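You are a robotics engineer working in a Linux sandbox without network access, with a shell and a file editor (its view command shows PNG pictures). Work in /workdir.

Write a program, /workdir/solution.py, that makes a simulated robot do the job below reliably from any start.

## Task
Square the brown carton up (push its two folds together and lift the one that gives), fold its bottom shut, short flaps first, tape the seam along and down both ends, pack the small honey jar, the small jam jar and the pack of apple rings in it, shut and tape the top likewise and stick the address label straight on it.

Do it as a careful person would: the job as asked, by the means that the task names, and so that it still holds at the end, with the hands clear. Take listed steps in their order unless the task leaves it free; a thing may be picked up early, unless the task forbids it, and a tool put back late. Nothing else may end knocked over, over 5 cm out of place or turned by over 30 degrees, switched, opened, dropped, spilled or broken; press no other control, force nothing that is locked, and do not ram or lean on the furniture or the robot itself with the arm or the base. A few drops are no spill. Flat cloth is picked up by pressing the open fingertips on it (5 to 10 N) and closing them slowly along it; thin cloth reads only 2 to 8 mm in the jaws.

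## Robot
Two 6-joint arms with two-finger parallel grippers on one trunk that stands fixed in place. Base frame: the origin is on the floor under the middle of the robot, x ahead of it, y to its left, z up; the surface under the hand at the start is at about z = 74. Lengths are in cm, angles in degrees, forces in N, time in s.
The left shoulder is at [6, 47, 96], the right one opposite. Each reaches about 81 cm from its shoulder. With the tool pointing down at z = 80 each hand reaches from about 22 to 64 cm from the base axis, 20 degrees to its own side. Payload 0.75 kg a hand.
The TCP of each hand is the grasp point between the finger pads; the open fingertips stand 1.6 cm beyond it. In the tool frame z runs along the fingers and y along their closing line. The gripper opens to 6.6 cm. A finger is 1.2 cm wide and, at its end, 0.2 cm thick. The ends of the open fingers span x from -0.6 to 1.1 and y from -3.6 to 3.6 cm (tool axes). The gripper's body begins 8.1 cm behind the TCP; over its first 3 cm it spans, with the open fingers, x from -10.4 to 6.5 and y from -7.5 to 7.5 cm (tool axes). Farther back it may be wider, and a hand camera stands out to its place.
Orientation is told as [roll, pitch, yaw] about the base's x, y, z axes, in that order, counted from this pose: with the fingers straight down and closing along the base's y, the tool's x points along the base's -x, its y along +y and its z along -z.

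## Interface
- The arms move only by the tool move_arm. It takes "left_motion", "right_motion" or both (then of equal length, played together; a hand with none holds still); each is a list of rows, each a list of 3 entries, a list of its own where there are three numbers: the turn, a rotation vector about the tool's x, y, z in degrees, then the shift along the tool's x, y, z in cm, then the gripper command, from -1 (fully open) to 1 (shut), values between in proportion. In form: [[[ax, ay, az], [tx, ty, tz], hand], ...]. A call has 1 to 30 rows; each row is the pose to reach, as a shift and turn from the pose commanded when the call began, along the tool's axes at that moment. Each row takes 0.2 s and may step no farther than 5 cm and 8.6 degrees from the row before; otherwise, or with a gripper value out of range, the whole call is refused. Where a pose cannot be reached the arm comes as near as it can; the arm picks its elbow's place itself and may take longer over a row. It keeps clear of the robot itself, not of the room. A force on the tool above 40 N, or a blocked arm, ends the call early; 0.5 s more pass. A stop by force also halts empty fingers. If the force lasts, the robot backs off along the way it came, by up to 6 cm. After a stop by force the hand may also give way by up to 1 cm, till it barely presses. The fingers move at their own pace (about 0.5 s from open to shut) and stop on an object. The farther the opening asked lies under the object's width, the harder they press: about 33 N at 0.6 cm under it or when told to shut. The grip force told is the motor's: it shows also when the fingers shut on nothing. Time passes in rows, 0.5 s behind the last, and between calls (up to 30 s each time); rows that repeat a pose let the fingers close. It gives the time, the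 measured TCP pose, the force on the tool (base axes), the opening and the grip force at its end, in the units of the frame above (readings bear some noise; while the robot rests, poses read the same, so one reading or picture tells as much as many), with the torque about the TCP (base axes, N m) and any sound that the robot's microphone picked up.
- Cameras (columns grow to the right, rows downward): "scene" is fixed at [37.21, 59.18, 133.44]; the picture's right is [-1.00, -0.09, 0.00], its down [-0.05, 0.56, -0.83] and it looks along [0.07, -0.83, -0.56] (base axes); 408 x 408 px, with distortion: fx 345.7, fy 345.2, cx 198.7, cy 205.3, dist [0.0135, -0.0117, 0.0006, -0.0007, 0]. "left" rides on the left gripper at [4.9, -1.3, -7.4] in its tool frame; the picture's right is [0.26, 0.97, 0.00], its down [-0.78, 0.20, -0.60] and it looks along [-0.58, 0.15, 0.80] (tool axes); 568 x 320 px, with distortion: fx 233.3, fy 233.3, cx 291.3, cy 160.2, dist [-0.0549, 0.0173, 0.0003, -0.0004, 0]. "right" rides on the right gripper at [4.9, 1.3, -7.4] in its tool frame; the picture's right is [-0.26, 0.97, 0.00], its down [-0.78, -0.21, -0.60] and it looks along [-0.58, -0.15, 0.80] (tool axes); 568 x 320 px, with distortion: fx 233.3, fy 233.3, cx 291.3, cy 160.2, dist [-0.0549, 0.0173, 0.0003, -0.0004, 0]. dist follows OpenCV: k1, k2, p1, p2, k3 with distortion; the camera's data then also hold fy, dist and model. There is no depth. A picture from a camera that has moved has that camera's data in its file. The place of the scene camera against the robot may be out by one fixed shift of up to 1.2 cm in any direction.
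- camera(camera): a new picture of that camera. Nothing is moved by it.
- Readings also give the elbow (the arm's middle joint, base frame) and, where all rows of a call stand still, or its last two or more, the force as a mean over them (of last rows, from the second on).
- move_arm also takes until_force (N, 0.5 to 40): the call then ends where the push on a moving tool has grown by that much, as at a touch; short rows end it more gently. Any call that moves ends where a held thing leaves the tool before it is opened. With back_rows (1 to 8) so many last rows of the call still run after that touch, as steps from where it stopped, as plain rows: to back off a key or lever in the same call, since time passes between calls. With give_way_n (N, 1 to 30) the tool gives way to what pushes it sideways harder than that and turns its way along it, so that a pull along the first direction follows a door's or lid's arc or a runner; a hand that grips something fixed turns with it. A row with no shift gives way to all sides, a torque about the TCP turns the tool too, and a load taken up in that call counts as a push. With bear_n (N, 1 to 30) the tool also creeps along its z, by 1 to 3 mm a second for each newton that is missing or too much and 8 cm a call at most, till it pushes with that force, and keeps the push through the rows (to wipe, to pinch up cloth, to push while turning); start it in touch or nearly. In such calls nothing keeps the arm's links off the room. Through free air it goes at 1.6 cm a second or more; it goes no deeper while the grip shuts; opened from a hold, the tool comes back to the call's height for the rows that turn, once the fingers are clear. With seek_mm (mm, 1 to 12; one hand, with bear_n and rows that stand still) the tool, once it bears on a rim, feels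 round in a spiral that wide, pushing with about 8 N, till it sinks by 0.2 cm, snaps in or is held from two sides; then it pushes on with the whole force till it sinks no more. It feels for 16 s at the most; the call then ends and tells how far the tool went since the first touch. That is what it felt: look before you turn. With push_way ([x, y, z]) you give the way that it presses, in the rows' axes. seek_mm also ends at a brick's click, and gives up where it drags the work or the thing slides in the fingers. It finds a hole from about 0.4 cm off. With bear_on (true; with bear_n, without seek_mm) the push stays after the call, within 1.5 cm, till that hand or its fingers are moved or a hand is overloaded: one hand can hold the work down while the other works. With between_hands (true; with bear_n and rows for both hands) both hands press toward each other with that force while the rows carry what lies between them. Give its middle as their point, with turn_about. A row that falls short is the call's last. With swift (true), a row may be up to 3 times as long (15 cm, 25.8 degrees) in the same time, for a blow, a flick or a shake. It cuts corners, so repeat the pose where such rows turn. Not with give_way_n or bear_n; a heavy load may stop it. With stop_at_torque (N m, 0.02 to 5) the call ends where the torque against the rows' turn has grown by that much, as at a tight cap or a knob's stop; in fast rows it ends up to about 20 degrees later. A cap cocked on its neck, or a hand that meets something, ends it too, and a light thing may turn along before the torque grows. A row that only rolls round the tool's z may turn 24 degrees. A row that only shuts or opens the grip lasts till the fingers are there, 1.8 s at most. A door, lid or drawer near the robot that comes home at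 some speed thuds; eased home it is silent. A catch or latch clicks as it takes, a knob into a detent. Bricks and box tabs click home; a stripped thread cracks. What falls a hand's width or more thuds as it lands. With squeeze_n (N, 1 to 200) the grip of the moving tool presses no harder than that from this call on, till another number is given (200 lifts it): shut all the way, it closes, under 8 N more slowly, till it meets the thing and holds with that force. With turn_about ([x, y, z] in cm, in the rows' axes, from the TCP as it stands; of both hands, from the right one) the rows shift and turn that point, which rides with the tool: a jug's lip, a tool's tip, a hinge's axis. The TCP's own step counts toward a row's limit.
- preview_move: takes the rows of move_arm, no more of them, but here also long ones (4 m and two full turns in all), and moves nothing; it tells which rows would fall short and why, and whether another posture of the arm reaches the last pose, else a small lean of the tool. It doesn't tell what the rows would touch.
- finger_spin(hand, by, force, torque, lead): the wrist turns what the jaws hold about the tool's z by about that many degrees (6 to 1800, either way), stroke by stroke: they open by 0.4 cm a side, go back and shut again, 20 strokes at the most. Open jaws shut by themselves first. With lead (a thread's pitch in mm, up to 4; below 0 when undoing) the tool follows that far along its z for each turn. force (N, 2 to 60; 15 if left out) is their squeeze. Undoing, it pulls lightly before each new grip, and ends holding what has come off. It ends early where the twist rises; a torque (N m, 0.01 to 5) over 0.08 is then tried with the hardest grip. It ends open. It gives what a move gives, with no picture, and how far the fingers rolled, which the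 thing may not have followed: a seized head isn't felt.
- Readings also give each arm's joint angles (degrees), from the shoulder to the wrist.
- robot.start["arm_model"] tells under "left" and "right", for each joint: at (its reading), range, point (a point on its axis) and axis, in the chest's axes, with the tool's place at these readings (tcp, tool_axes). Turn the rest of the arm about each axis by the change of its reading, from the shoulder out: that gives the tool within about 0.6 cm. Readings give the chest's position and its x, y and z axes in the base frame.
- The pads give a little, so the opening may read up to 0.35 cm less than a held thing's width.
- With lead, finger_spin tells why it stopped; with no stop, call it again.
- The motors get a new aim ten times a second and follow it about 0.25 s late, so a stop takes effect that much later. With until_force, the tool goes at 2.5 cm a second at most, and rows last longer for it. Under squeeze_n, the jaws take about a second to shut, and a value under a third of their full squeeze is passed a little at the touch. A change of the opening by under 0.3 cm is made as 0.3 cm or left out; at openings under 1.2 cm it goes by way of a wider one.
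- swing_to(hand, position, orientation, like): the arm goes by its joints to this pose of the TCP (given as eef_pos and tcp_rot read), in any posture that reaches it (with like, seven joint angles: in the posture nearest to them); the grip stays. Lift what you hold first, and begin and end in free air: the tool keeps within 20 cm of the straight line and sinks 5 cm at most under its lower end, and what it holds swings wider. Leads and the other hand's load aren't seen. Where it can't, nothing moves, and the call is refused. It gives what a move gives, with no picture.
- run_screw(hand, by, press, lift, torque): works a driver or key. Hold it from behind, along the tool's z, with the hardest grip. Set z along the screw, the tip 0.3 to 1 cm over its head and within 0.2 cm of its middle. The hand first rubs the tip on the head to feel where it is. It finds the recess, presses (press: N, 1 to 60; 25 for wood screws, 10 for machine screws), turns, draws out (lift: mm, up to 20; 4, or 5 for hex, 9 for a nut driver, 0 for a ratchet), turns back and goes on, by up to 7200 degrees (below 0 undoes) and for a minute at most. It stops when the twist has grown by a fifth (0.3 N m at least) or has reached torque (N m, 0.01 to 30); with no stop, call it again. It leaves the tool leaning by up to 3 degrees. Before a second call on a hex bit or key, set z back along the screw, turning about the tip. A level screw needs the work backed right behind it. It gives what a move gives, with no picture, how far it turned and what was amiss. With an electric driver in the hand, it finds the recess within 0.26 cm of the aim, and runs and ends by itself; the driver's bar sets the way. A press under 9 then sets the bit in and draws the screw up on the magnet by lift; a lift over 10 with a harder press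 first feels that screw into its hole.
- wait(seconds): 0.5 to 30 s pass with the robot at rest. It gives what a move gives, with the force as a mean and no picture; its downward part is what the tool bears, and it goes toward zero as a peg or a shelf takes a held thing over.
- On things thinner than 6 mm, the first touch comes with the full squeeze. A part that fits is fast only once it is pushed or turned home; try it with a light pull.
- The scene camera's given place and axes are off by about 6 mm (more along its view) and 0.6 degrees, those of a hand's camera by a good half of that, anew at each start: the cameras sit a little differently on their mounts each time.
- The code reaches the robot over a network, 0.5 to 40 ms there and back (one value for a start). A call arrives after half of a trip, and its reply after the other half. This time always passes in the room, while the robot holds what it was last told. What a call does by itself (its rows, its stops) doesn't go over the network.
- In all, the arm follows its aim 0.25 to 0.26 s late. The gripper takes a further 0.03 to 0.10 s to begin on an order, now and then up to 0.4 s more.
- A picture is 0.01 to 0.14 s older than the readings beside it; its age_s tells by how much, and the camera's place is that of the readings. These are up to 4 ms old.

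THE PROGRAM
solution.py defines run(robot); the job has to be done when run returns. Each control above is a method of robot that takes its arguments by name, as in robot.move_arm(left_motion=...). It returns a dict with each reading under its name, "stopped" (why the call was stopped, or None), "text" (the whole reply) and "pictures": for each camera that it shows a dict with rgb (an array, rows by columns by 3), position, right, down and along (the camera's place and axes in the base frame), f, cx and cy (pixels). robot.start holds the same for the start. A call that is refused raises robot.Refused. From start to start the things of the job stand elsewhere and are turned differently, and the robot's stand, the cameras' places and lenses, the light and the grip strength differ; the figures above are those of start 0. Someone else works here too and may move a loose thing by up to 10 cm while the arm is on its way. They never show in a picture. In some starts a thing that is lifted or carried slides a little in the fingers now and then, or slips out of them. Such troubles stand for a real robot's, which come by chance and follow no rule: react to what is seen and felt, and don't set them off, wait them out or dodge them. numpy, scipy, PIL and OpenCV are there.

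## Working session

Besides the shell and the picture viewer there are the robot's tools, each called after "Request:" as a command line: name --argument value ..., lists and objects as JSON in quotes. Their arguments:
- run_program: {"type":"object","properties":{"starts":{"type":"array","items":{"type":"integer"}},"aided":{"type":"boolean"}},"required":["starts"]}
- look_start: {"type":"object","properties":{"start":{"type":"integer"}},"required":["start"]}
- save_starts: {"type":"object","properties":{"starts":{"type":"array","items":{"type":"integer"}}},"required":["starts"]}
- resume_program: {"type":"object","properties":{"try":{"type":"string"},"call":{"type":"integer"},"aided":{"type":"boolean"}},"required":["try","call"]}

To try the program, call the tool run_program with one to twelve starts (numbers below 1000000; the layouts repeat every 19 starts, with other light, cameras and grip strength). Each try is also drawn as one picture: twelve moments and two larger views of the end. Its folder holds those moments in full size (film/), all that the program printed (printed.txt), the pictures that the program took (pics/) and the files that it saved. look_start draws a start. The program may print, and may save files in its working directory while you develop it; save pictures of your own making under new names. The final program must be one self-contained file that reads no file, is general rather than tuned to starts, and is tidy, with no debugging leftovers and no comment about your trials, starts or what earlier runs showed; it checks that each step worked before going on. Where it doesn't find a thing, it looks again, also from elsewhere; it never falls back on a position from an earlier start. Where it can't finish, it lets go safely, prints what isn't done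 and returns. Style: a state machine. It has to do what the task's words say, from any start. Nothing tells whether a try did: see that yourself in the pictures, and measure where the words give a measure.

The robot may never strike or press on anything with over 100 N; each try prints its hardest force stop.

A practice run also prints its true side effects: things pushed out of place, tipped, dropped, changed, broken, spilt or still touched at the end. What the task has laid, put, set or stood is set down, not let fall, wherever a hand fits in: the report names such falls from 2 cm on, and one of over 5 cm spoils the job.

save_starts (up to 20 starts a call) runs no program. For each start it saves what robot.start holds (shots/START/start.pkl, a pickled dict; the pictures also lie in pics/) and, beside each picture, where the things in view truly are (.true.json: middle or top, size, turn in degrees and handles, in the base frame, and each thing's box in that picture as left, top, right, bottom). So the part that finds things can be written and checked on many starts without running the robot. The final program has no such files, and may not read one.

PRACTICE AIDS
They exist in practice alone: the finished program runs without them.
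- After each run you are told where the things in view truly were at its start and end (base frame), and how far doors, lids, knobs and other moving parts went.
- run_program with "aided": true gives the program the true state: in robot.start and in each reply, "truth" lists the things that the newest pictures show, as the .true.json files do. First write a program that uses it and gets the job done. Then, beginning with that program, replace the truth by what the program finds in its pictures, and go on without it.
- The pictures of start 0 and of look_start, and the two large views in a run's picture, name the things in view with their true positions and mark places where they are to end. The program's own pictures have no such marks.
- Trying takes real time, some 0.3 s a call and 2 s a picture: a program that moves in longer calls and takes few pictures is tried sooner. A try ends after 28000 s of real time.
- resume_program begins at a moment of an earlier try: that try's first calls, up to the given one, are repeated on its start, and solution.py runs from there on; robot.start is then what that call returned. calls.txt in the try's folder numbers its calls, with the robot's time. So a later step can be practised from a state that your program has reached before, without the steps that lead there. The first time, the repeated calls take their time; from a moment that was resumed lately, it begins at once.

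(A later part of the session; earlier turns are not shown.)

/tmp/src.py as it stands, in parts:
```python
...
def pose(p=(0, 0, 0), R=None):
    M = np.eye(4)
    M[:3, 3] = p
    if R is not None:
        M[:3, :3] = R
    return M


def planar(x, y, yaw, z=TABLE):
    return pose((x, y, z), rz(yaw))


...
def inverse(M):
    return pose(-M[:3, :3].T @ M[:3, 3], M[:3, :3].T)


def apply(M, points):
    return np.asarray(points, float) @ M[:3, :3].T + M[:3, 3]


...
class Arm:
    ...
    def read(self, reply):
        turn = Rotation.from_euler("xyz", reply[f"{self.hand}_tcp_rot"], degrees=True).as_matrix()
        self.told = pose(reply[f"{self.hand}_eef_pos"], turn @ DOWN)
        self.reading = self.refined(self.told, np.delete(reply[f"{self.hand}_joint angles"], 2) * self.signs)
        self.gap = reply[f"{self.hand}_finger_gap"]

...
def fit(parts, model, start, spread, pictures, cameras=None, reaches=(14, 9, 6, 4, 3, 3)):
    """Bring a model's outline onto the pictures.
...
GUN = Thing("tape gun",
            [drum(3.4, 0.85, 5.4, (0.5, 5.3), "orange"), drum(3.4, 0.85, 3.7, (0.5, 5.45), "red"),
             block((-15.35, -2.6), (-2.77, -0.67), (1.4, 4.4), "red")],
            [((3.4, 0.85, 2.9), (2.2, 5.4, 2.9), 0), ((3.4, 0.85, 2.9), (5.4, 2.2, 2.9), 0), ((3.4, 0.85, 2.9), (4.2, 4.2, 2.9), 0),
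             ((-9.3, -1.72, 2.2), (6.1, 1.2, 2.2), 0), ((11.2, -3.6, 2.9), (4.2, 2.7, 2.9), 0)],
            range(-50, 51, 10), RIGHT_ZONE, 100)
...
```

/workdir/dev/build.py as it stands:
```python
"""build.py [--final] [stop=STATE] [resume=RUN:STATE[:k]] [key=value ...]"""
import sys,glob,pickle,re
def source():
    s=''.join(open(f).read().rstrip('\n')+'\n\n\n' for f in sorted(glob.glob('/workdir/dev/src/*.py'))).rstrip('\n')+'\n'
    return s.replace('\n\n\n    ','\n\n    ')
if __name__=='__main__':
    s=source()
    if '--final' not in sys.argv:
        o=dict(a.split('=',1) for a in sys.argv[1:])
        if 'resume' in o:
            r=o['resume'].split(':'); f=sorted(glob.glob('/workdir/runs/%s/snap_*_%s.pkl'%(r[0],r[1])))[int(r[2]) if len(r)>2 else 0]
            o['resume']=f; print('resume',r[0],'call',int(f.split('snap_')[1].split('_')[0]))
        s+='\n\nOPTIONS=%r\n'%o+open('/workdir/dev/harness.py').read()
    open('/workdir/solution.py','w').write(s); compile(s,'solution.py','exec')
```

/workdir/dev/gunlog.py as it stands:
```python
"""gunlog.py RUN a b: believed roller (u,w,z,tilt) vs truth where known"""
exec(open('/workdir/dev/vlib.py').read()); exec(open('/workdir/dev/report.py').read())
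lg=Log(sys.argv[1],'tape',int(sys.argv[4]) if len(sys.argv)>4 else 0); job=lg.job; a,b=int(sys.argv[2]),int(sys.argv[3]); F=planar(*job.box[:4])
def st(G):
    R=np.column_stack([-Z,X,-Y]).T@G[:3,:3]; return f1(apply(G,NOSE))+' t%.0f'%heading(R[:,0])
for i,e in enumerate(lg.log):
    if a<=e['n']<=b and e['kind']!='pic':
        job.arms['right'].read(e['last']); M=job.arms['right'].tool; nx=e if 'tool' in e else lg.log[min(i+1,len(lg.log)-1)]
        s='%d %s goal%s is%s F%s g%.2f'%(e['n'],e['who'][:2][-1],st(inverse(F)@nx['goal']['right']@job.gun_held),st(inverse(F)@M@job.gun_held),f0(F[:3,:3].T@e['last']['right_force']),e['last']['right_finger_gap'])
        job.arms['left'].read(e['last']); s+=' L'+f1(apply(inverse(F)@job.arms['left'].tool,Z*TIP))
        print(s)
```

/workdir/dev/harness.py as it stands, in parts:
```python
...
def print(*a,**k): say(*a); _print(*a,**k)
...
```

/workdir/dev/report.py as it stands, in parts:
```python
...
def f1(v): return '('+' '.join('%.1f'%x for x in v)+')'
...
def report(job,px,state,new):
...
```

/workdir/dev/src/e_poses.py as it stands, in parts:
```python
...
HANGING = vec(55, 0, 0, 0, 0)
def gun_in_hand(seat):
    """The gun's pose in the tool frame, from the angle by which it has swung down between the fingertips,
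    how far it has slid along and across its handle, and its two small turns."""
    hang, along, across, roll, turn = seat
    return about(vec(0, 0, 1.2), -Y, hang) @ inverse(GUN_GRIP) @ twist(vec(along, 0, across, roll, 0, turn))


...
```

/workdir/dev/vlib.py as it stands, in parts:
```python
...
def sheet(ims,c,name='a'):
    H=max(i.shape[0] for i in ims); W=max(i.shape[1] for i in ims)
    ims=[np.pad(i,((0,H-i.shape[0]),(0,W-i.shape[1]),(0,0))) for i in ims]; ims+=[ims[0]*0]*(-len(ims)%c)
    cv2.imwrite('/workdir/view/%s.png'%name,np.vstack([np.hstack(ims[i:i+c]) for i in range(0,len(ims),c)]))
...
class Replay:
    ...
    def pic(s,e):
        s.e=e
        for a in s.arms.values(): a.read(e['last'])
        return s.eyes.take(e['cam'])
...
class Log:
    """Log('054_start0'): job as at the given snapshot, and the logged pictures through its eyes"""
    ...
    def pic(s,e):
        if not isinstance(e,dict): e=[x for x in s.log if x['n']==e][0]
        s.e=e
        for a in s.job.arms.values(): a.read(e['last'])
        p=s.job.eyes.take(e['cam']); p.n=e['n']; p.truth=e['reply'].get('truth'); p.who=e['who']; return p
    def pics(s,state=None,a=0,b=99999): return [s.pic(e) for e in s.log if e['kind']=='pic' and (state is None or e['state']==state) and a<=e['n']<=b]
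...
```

View /workdir/runs/065_start18/film.png

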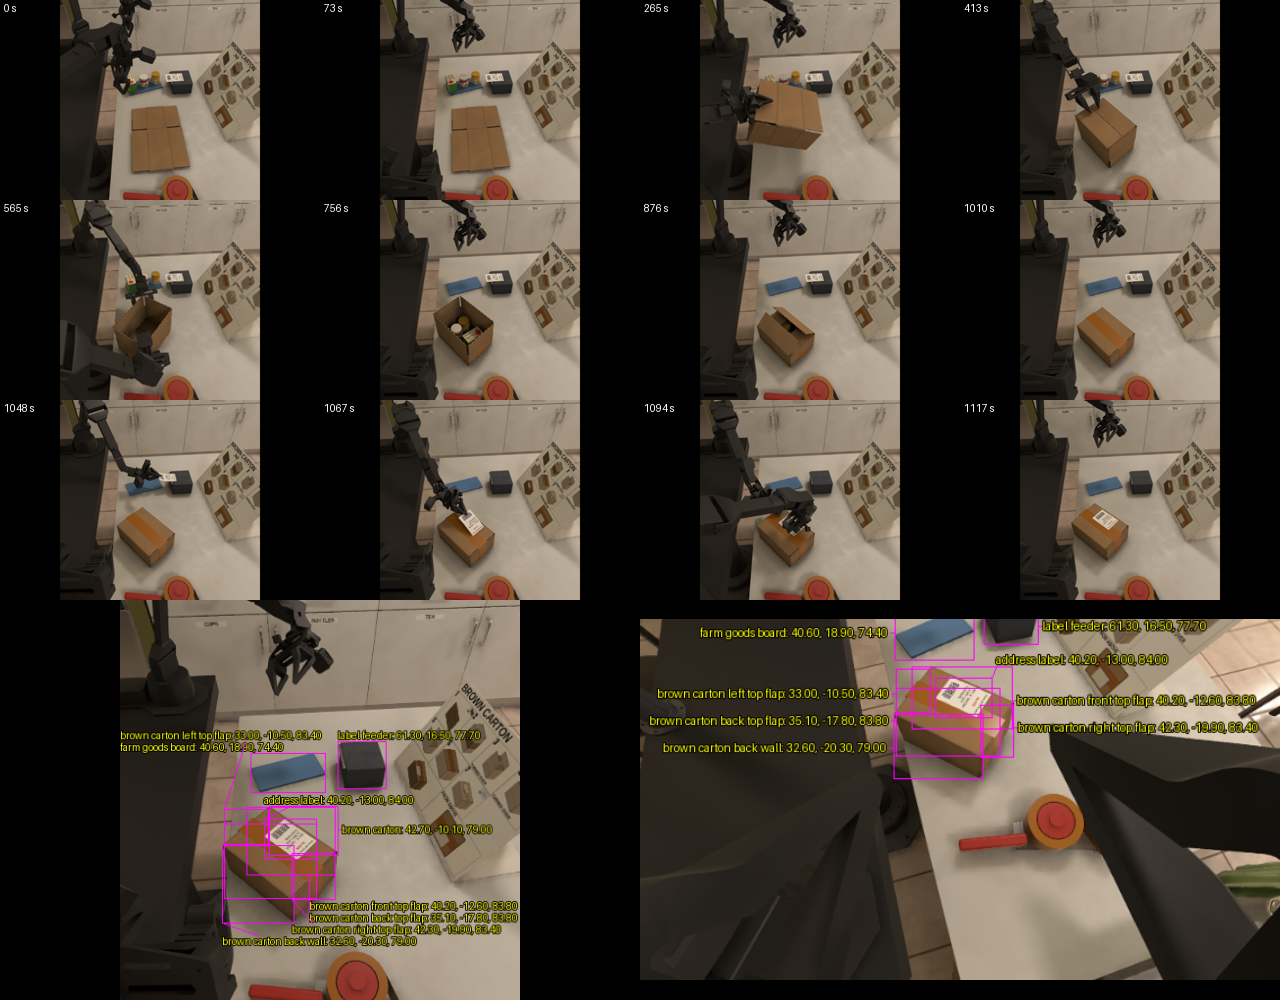

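View /workdir/view/a.png

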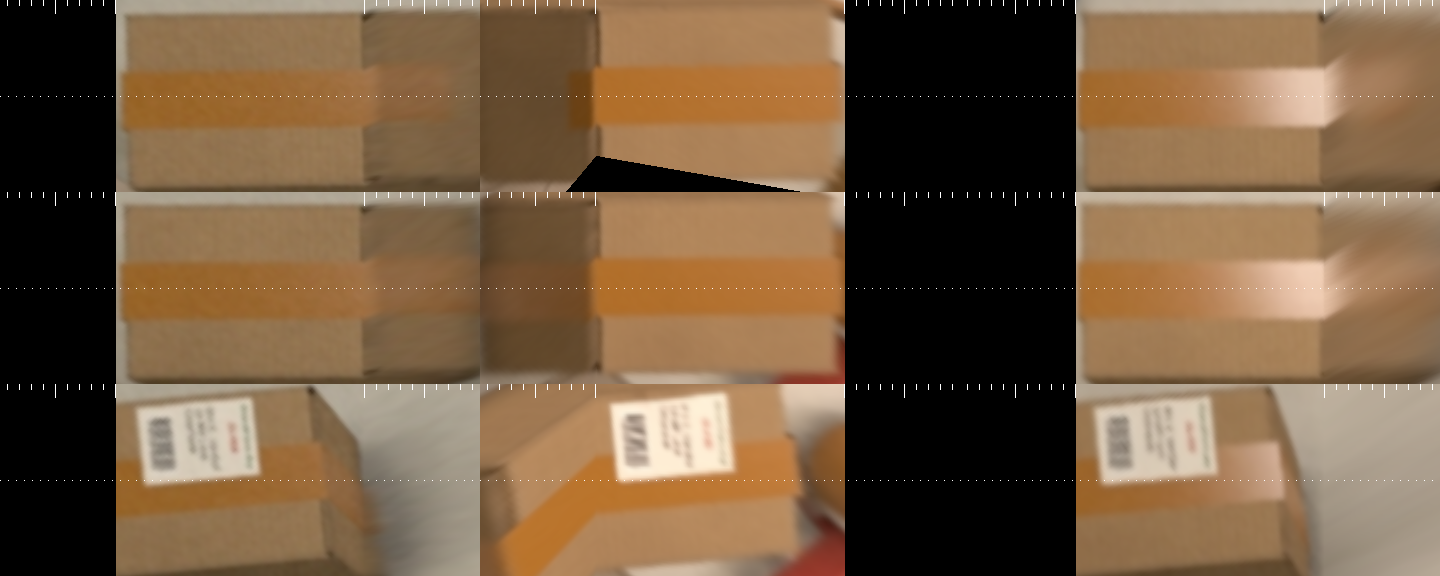

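```bash
cd /workdir; cat > /tmp/a.py <<'E'
exec(open('/workdir/dev/vlib.py').read()); exec(open('/workdir/dev/report.py').read())
lg=Log('065_start18','label'); job=lg.job; ims=[]; F=planar(*job.box[:4])
k=0
for e in lg.log:
    if e['kind']=='pic' and e['n']>640 and e['who'][0].startswith('shot'):
        p=lg.pic(e); t=[x for x in p.truth if x['name']=='address label']
        if e['cam']=='left':
            M=job.arms['left'].tool
            if t: c=apply(job.dev_T,t[0]['centre']); print(p.n,e['who'][1],'tool',f1(apply(inverse(M),c)),'box',f1(apply(inverse(F),c)),t[0]['yaw'],t[0].get('tilt'),t[0]['size'],t[0]['foot_top_z'])
            if k in (0,1,3,4,6,8,10,11): ims.append(p.rgb[:230,90:490,::-1].astype('uint8'))
            k+=1
sheet(ims,4,'b')
print(job.places)
lg=Log('065_start0','tape'); job=lg.job
for e in lg.log[-16:]:
    t=[x for x in e['reply'].get('truth',[]) if 'gun' in x['name']]
    print(e['n'],e['kind'],e['who'][:2],e['last']['clock'],e['last']['right_finger_gap'],e['last']['right_finger_force'],t[0]['centre'] if t and e['kind']=='pic' else '')
E
python3 /tmp/a.py
```

```text
647 label:1720 tool (-0.1 1.4 4.7) box (-15.5 35.8 -2.3) -90.0 0 [6.4, 9.6, 0.0] [81.4, 81.6]
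653 label:1722 tool (0.0 1.2 4.7) box (-15.4 35.8 -1.7) -90.0 0 [6.4, 9.6, 0.0] [81.5, 82.6]
659 label:1724 tool (-0.0 1.1 4.7) box (-18.2 32.7 -1.5) -90.0 7 [6.4, 9.6, 0.0] [81.5, 83.0]
665 label:1726 tool (0.0 -0.5 4.9) box (-21.5 28.6 -2.0) -90.0 30 [6.4, 9.6, 0.0] [79.6, 84.1]
672 label:1729 tool (-0.1 -0.5 4.8) box (-0.4 3.1 7.3) -140.0 30 [6.4, 9.6, 0.0] [88.8, 93.3]
678 label:1732 tool (-0.1 -0.5 4.9) box (0.3 3.3 4.2) -140.0 30 [6.4, 9.6, 0.0] [85.8, 90.3]
684 label:1732 tool (0.0 -0.4 4.8) box (0.3 3.2 2.4) -140.0 29 [6.4, 9.6, 0.0] [84.0, 88.4]
690 label:1732 tool (-0.1 0.4 4.9) box (0.3 3.2 1.5) -140.0 16 [6.4, 9.6, 0.0] [83.9, 86.7]
696 label:1732 tool (-0.1 1.1 4.7) box (0.1 3.3 0.9) -140.0 2 [6.4, 9.6, 0.0] [84.0, 85.4]
702 label:1734 tool (-0.1 1.2 4.7) box (0.1 3.4 0.7) -140.0 0 [6.4, 9.6, 0.0] [83.9, 85.1]
712 label:1739 tool (-0.1 1.2 4.7) box (0.1 3.4 0.7) -140.0 0 [6.4, 9.6, 0.0] [83.9, 85.1]
718 label:1741 tool (-0.0 0.5 4.8) box (0.1 3.4 0.7) -140.0 0 [6.4, 9.6, 0.0] [83.9, 85.0]
724 label:1743 tool (0.1 1.6 8.5) box (-0.0 3.4 0.3) -140.0 0 [6.4, 9.6, 0.0] [83.9, 84.2]
740 label:1749 tool (-8.5 3.0 33.5) box (-3.9 3.4 0.2) -135.0 0 [6.4, 9.6, 0.0] [84.0, 84.1]
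{'tape gun': array([ 46.42, -42.11,  -9.88,  73.99]), 'label feeder': array([ 57.48,  16.91, -90.12,  74.04]), 'board': array([ 40.19,  19.3 , -74.41,  74.03])}
246 swing_to ['travel:1074', 'grip_gun:1463'] 362.1 6.59 0.0 
247 pic ['close_look:1199', 'grip_gun:1464'] 362.1 6.59 0.0 [43.8, -48.0, 76.9]
248 wait ['close_look:1199', 'grip_gun:1464'] 363.2 6.59 0.1 
249 pic ['close_look:1199', 'grip_gun:1464'] 363.2 6.59 0.1 [43.8, -48.0, 76.9]
250 move_arm ['grip_gun:1466', 'take_gun:1472'] 365.2 4.59 0.0 
251 move_arm ['grip:1214', 'grip_gun:1467'] 367.1 2.24 12.9 
252 move_arm ['take_gun:1475', 'step:1243'] 373.0 2.18 14.6 
253 move_arm ['take_gun:1476', 'step:1243'] 374.6 2.18 14.9 
254 move_arm ['grip:1214', 'take_gun:1477'] 376.5 2.17 32.4 
255 move_arm ['take_gun:1478', 'step:1243'] 383.1 2.17 32.1 
256 move_arm ['take_gun:1478', 'step:1243'] 386.3 2.17 32.4 
257 move_arm ['roll:1500', 'tape:1510'] 389.0 2.17 32.0 
258 pic ['see_gun:1484', 'tape:1511'] 389.0 2.17 32.0 [56.0, -40.4, 101.1]
259 wait ['see_gun:1484', 'tape:1511'] 390.1 2.17 32.4 
260 pic ['see_gun:1484', 'tape:1511'] 390.1 2.17 32.4 [56.1, -40.4, 101.1]
261 move_arm ['roll:1500', 'tape:1512'] 392.5 0.0 23.4 
```

View /workdir/runs/065_start0/film.png

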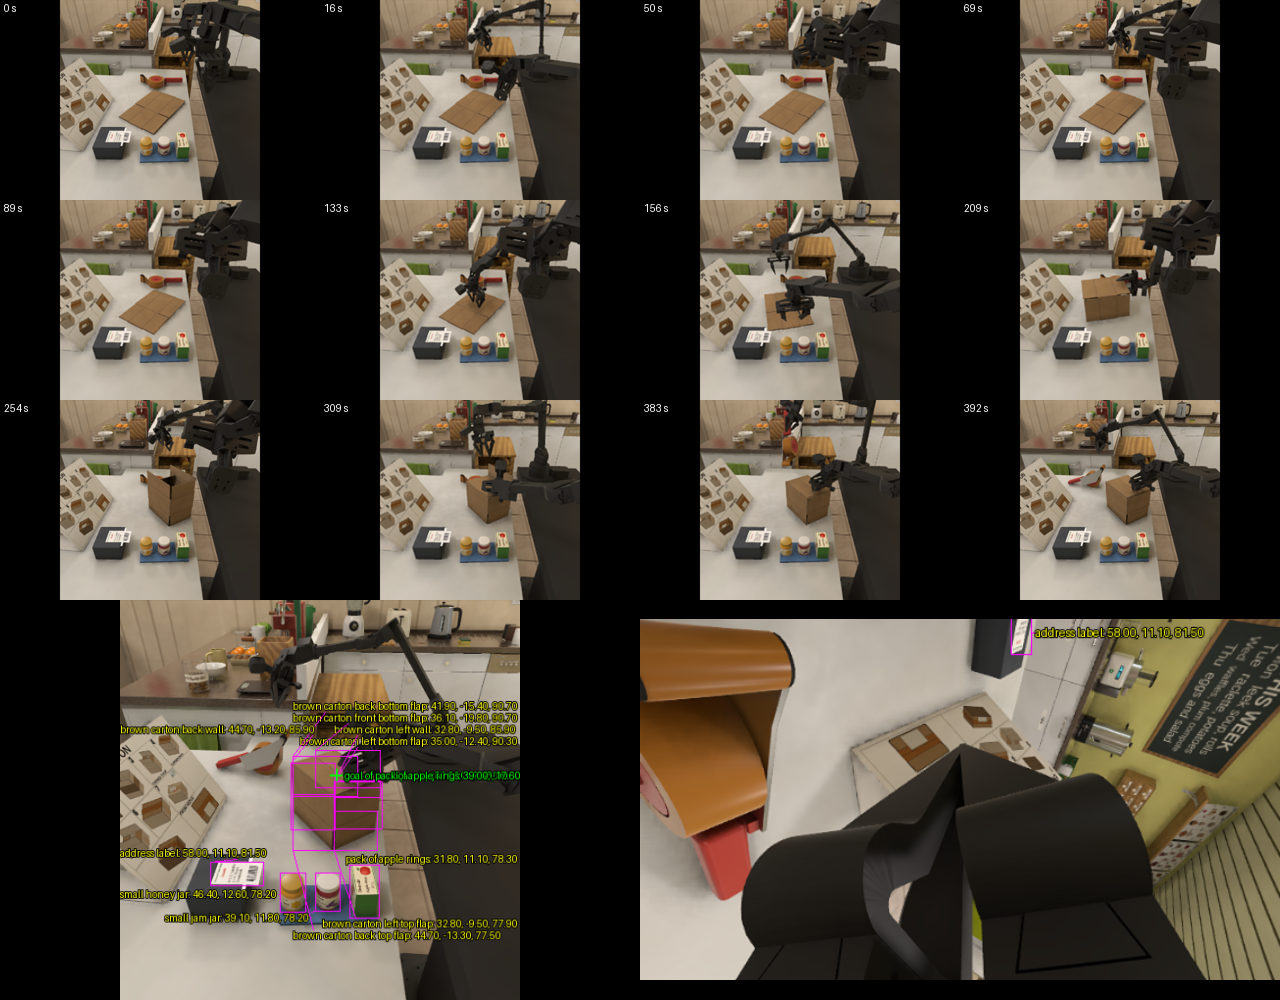

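```bash
cd /workdir; python3 dev/gunlog.py 065_start0 255 262 | cut -d' ' -f1,3-14;  python3 dev/gunlog.py 065_start18 301 308 | cut -d' ' -f1,3-14; python3 dev/gunlog.py 065_start18 582 590 1 | cut -d' ' -f1,3-14; cat > /tmp/a.py <<'E'
exec(open('/workdir/dev/vlib.py').read()); exec(open('/workdir/dev/report.py').read())
for r,k in (('065_start0',0),('065_start18',0),('065_start18',1)):
    lg=Log(r,'tape',k); job=lg.job; n=lg.snap['n']
    P=lg.pics('tape',n,n+5); M=job.arms['right'].tool
    seat,_,s=fit(GUN.parts,lambda seat:[M@gun_in_hand(seat)@pose(-2.9*Z)]*3,HANGING,(8,1.5,.3,1,1.5),P,reaches=(40,25,16,10,8,6))
    t=[x for x in P[1].truth if 'gun' in x['name']][0]
    for se in (seat,HANGING):
        G=inverse(M@gun_in_hand(se))@job.dev_T; print(r,se.round(1),s.tolist(),f1(apply(G,t['centre'])),f1(apply(G,t['handles'][0])))
print(lg.log[0]['reply'].keys())
lg=Log('065_start0','tape'); print(lg.log[-1]['reply'].get('stopped'))
E
python3 /tmp/a.py; ls runs/065_start0/film
```

```text
255 goal(14.2 4.0 7.5) t-28 is(14.1 3.9 7.4) t-28 F(-5 -8 -10) g2.17
256 goal(17.0 -0.0 8.0) t0 is(16.8 -0.1 7.8) t-0 F(-2 -6 -8) g2.17
257 goal(15.0 0.0 3.0) t-40 is(15.2 -0.2 2.6) t-40 F(-11 -9 -8) g2.17
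259 goal(15.0 0.0 3.0) t-40 is(15.2 -0.2 2.6) t-40 F(-11 -9 -8) g2.17
261 goal(15.0 0.0 3.0) t-40 is(13.4 0.2 0.1) t-52 F(2 2 1) g0.00
301 goal(15.0 -0.0 3.0) t-40 is(15.1 -0.3 2.6) t-40 F(-9 -8 -8) g2.18
303 goal(15.0 -0.0 3.0) t-40 is(15.1 -0.2 2.7) t-40 F(-9 -7 -7) g2.18
305 goal(12.9 0.2 -3.2) t-61 is(12.9 -0.1 -3.6) t-61 F(-10 -7 -3) g2.18
306 goal(11.4 0.2 -3.2) t-61 is(11.1 -0.0 -4.1) t-62 F(12 5 -7) g2.18
307 goal(11.4 0.2 0.3) t-67 is(10.8 0.1 0.6) t-70 F(2 1 -8) g2.18
308 goal(11.2 0.2 1.1) t-64 is(10.2 0.2 1.2) t-67 F(12 8 -7) g2.18
582 goal(15.0 -0.0 3.0) t-40 is(15.2 -0.3 2.6) t-40 F(-9 -8 -5) g2.18
584 goal(15.0 -0.0 3.0) t-40 is(15.2 -0.2 2.6) t-40 F(-9 -7 -5) g2.18
586 goal(12.9 0.1 -2.8) t-63 is(13.0 -0.2 -3.2) t-63 F(-12 -8 -2) g2.18
587 goal(11.4 0.1 -2.8) t-63 is(11.0 -0.2 -3.7) t-63 F(17 8 -10) g2.18
588 goal(11.4 0.1 0.7) t-69 is(10.6 -0.1 1.0) t-72 F(13 8 -9) g2.18
589 goal(11.2 0.1 1.5) t-66 is(10.1 -0.1 1.6) t-68 F(12 8 -8) g2.18
590 goal(9.1 0.1 1.7) t-29 is(8.3 -0.2 1.2) t-30 F(5 4 -4) g2.18
065_start0 [54.5 -0.1  0.   0.5  0.9] [[82, 128], [54, 62]] (-0.2 0.1 -0.0) (-9.5 -1.5 0.2)
065_start0 [55.  0.  0.  0.  0.] [[82, 128], [54, 62]] (-0.2 0.1 0.1) (-9.6 -1.7 0.2)
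065_start18 [53.8 -0.1 -0.2  0.2 -0.7] [[21, 62], [49, 59]] (-0.4 -0.4 0.1) (-9.7 -2.2 0.6)
065_start18 [55.  0.  0.  0.  0.] [[21, 62], [49, 59]] (-0.5 -0.4 0.0) (-9.9 -2.1 0.3)
065_start18 [54.3 -0.2  0.   0.   0.2] [[34, 74], [43, 62]] (-0.2 -0.3 0.0) (-9.6 -2.0 0.3)
065_start18 [55.  0.  0.  0.  0.] [[34, 74], [43, 62]] (-0.4 -0.3 0.1) (-9.9 -2.1 0.2)
dict_keys(['stopped', 'taken', 'truth', 'pictures'])
stopped in row 6 (right hand): the held thing left the tool; the commanded pose is now the measured one
00_0s.png
01_16s.png
02_50s.png
03_69s.png
04_89s.png
05_133s.png
06_156s.png
07_209s.png
08_254s.png
09_309s.png
10_383s.png
11_392s.png
```

```bash
cd /workdir; wc -l dev/src/*.py; nproc
```

```text
  148 dev/src/a_geometry.py
  321 dev/src/b_robot.py
  314 dev/src/c_vision.py
   99 dev/src/d_things.py
  138 dev/src/e_poses.py
  197 dev/src/f_bench.py
  537 dev/src/g_job.py
 1754 total
2
```

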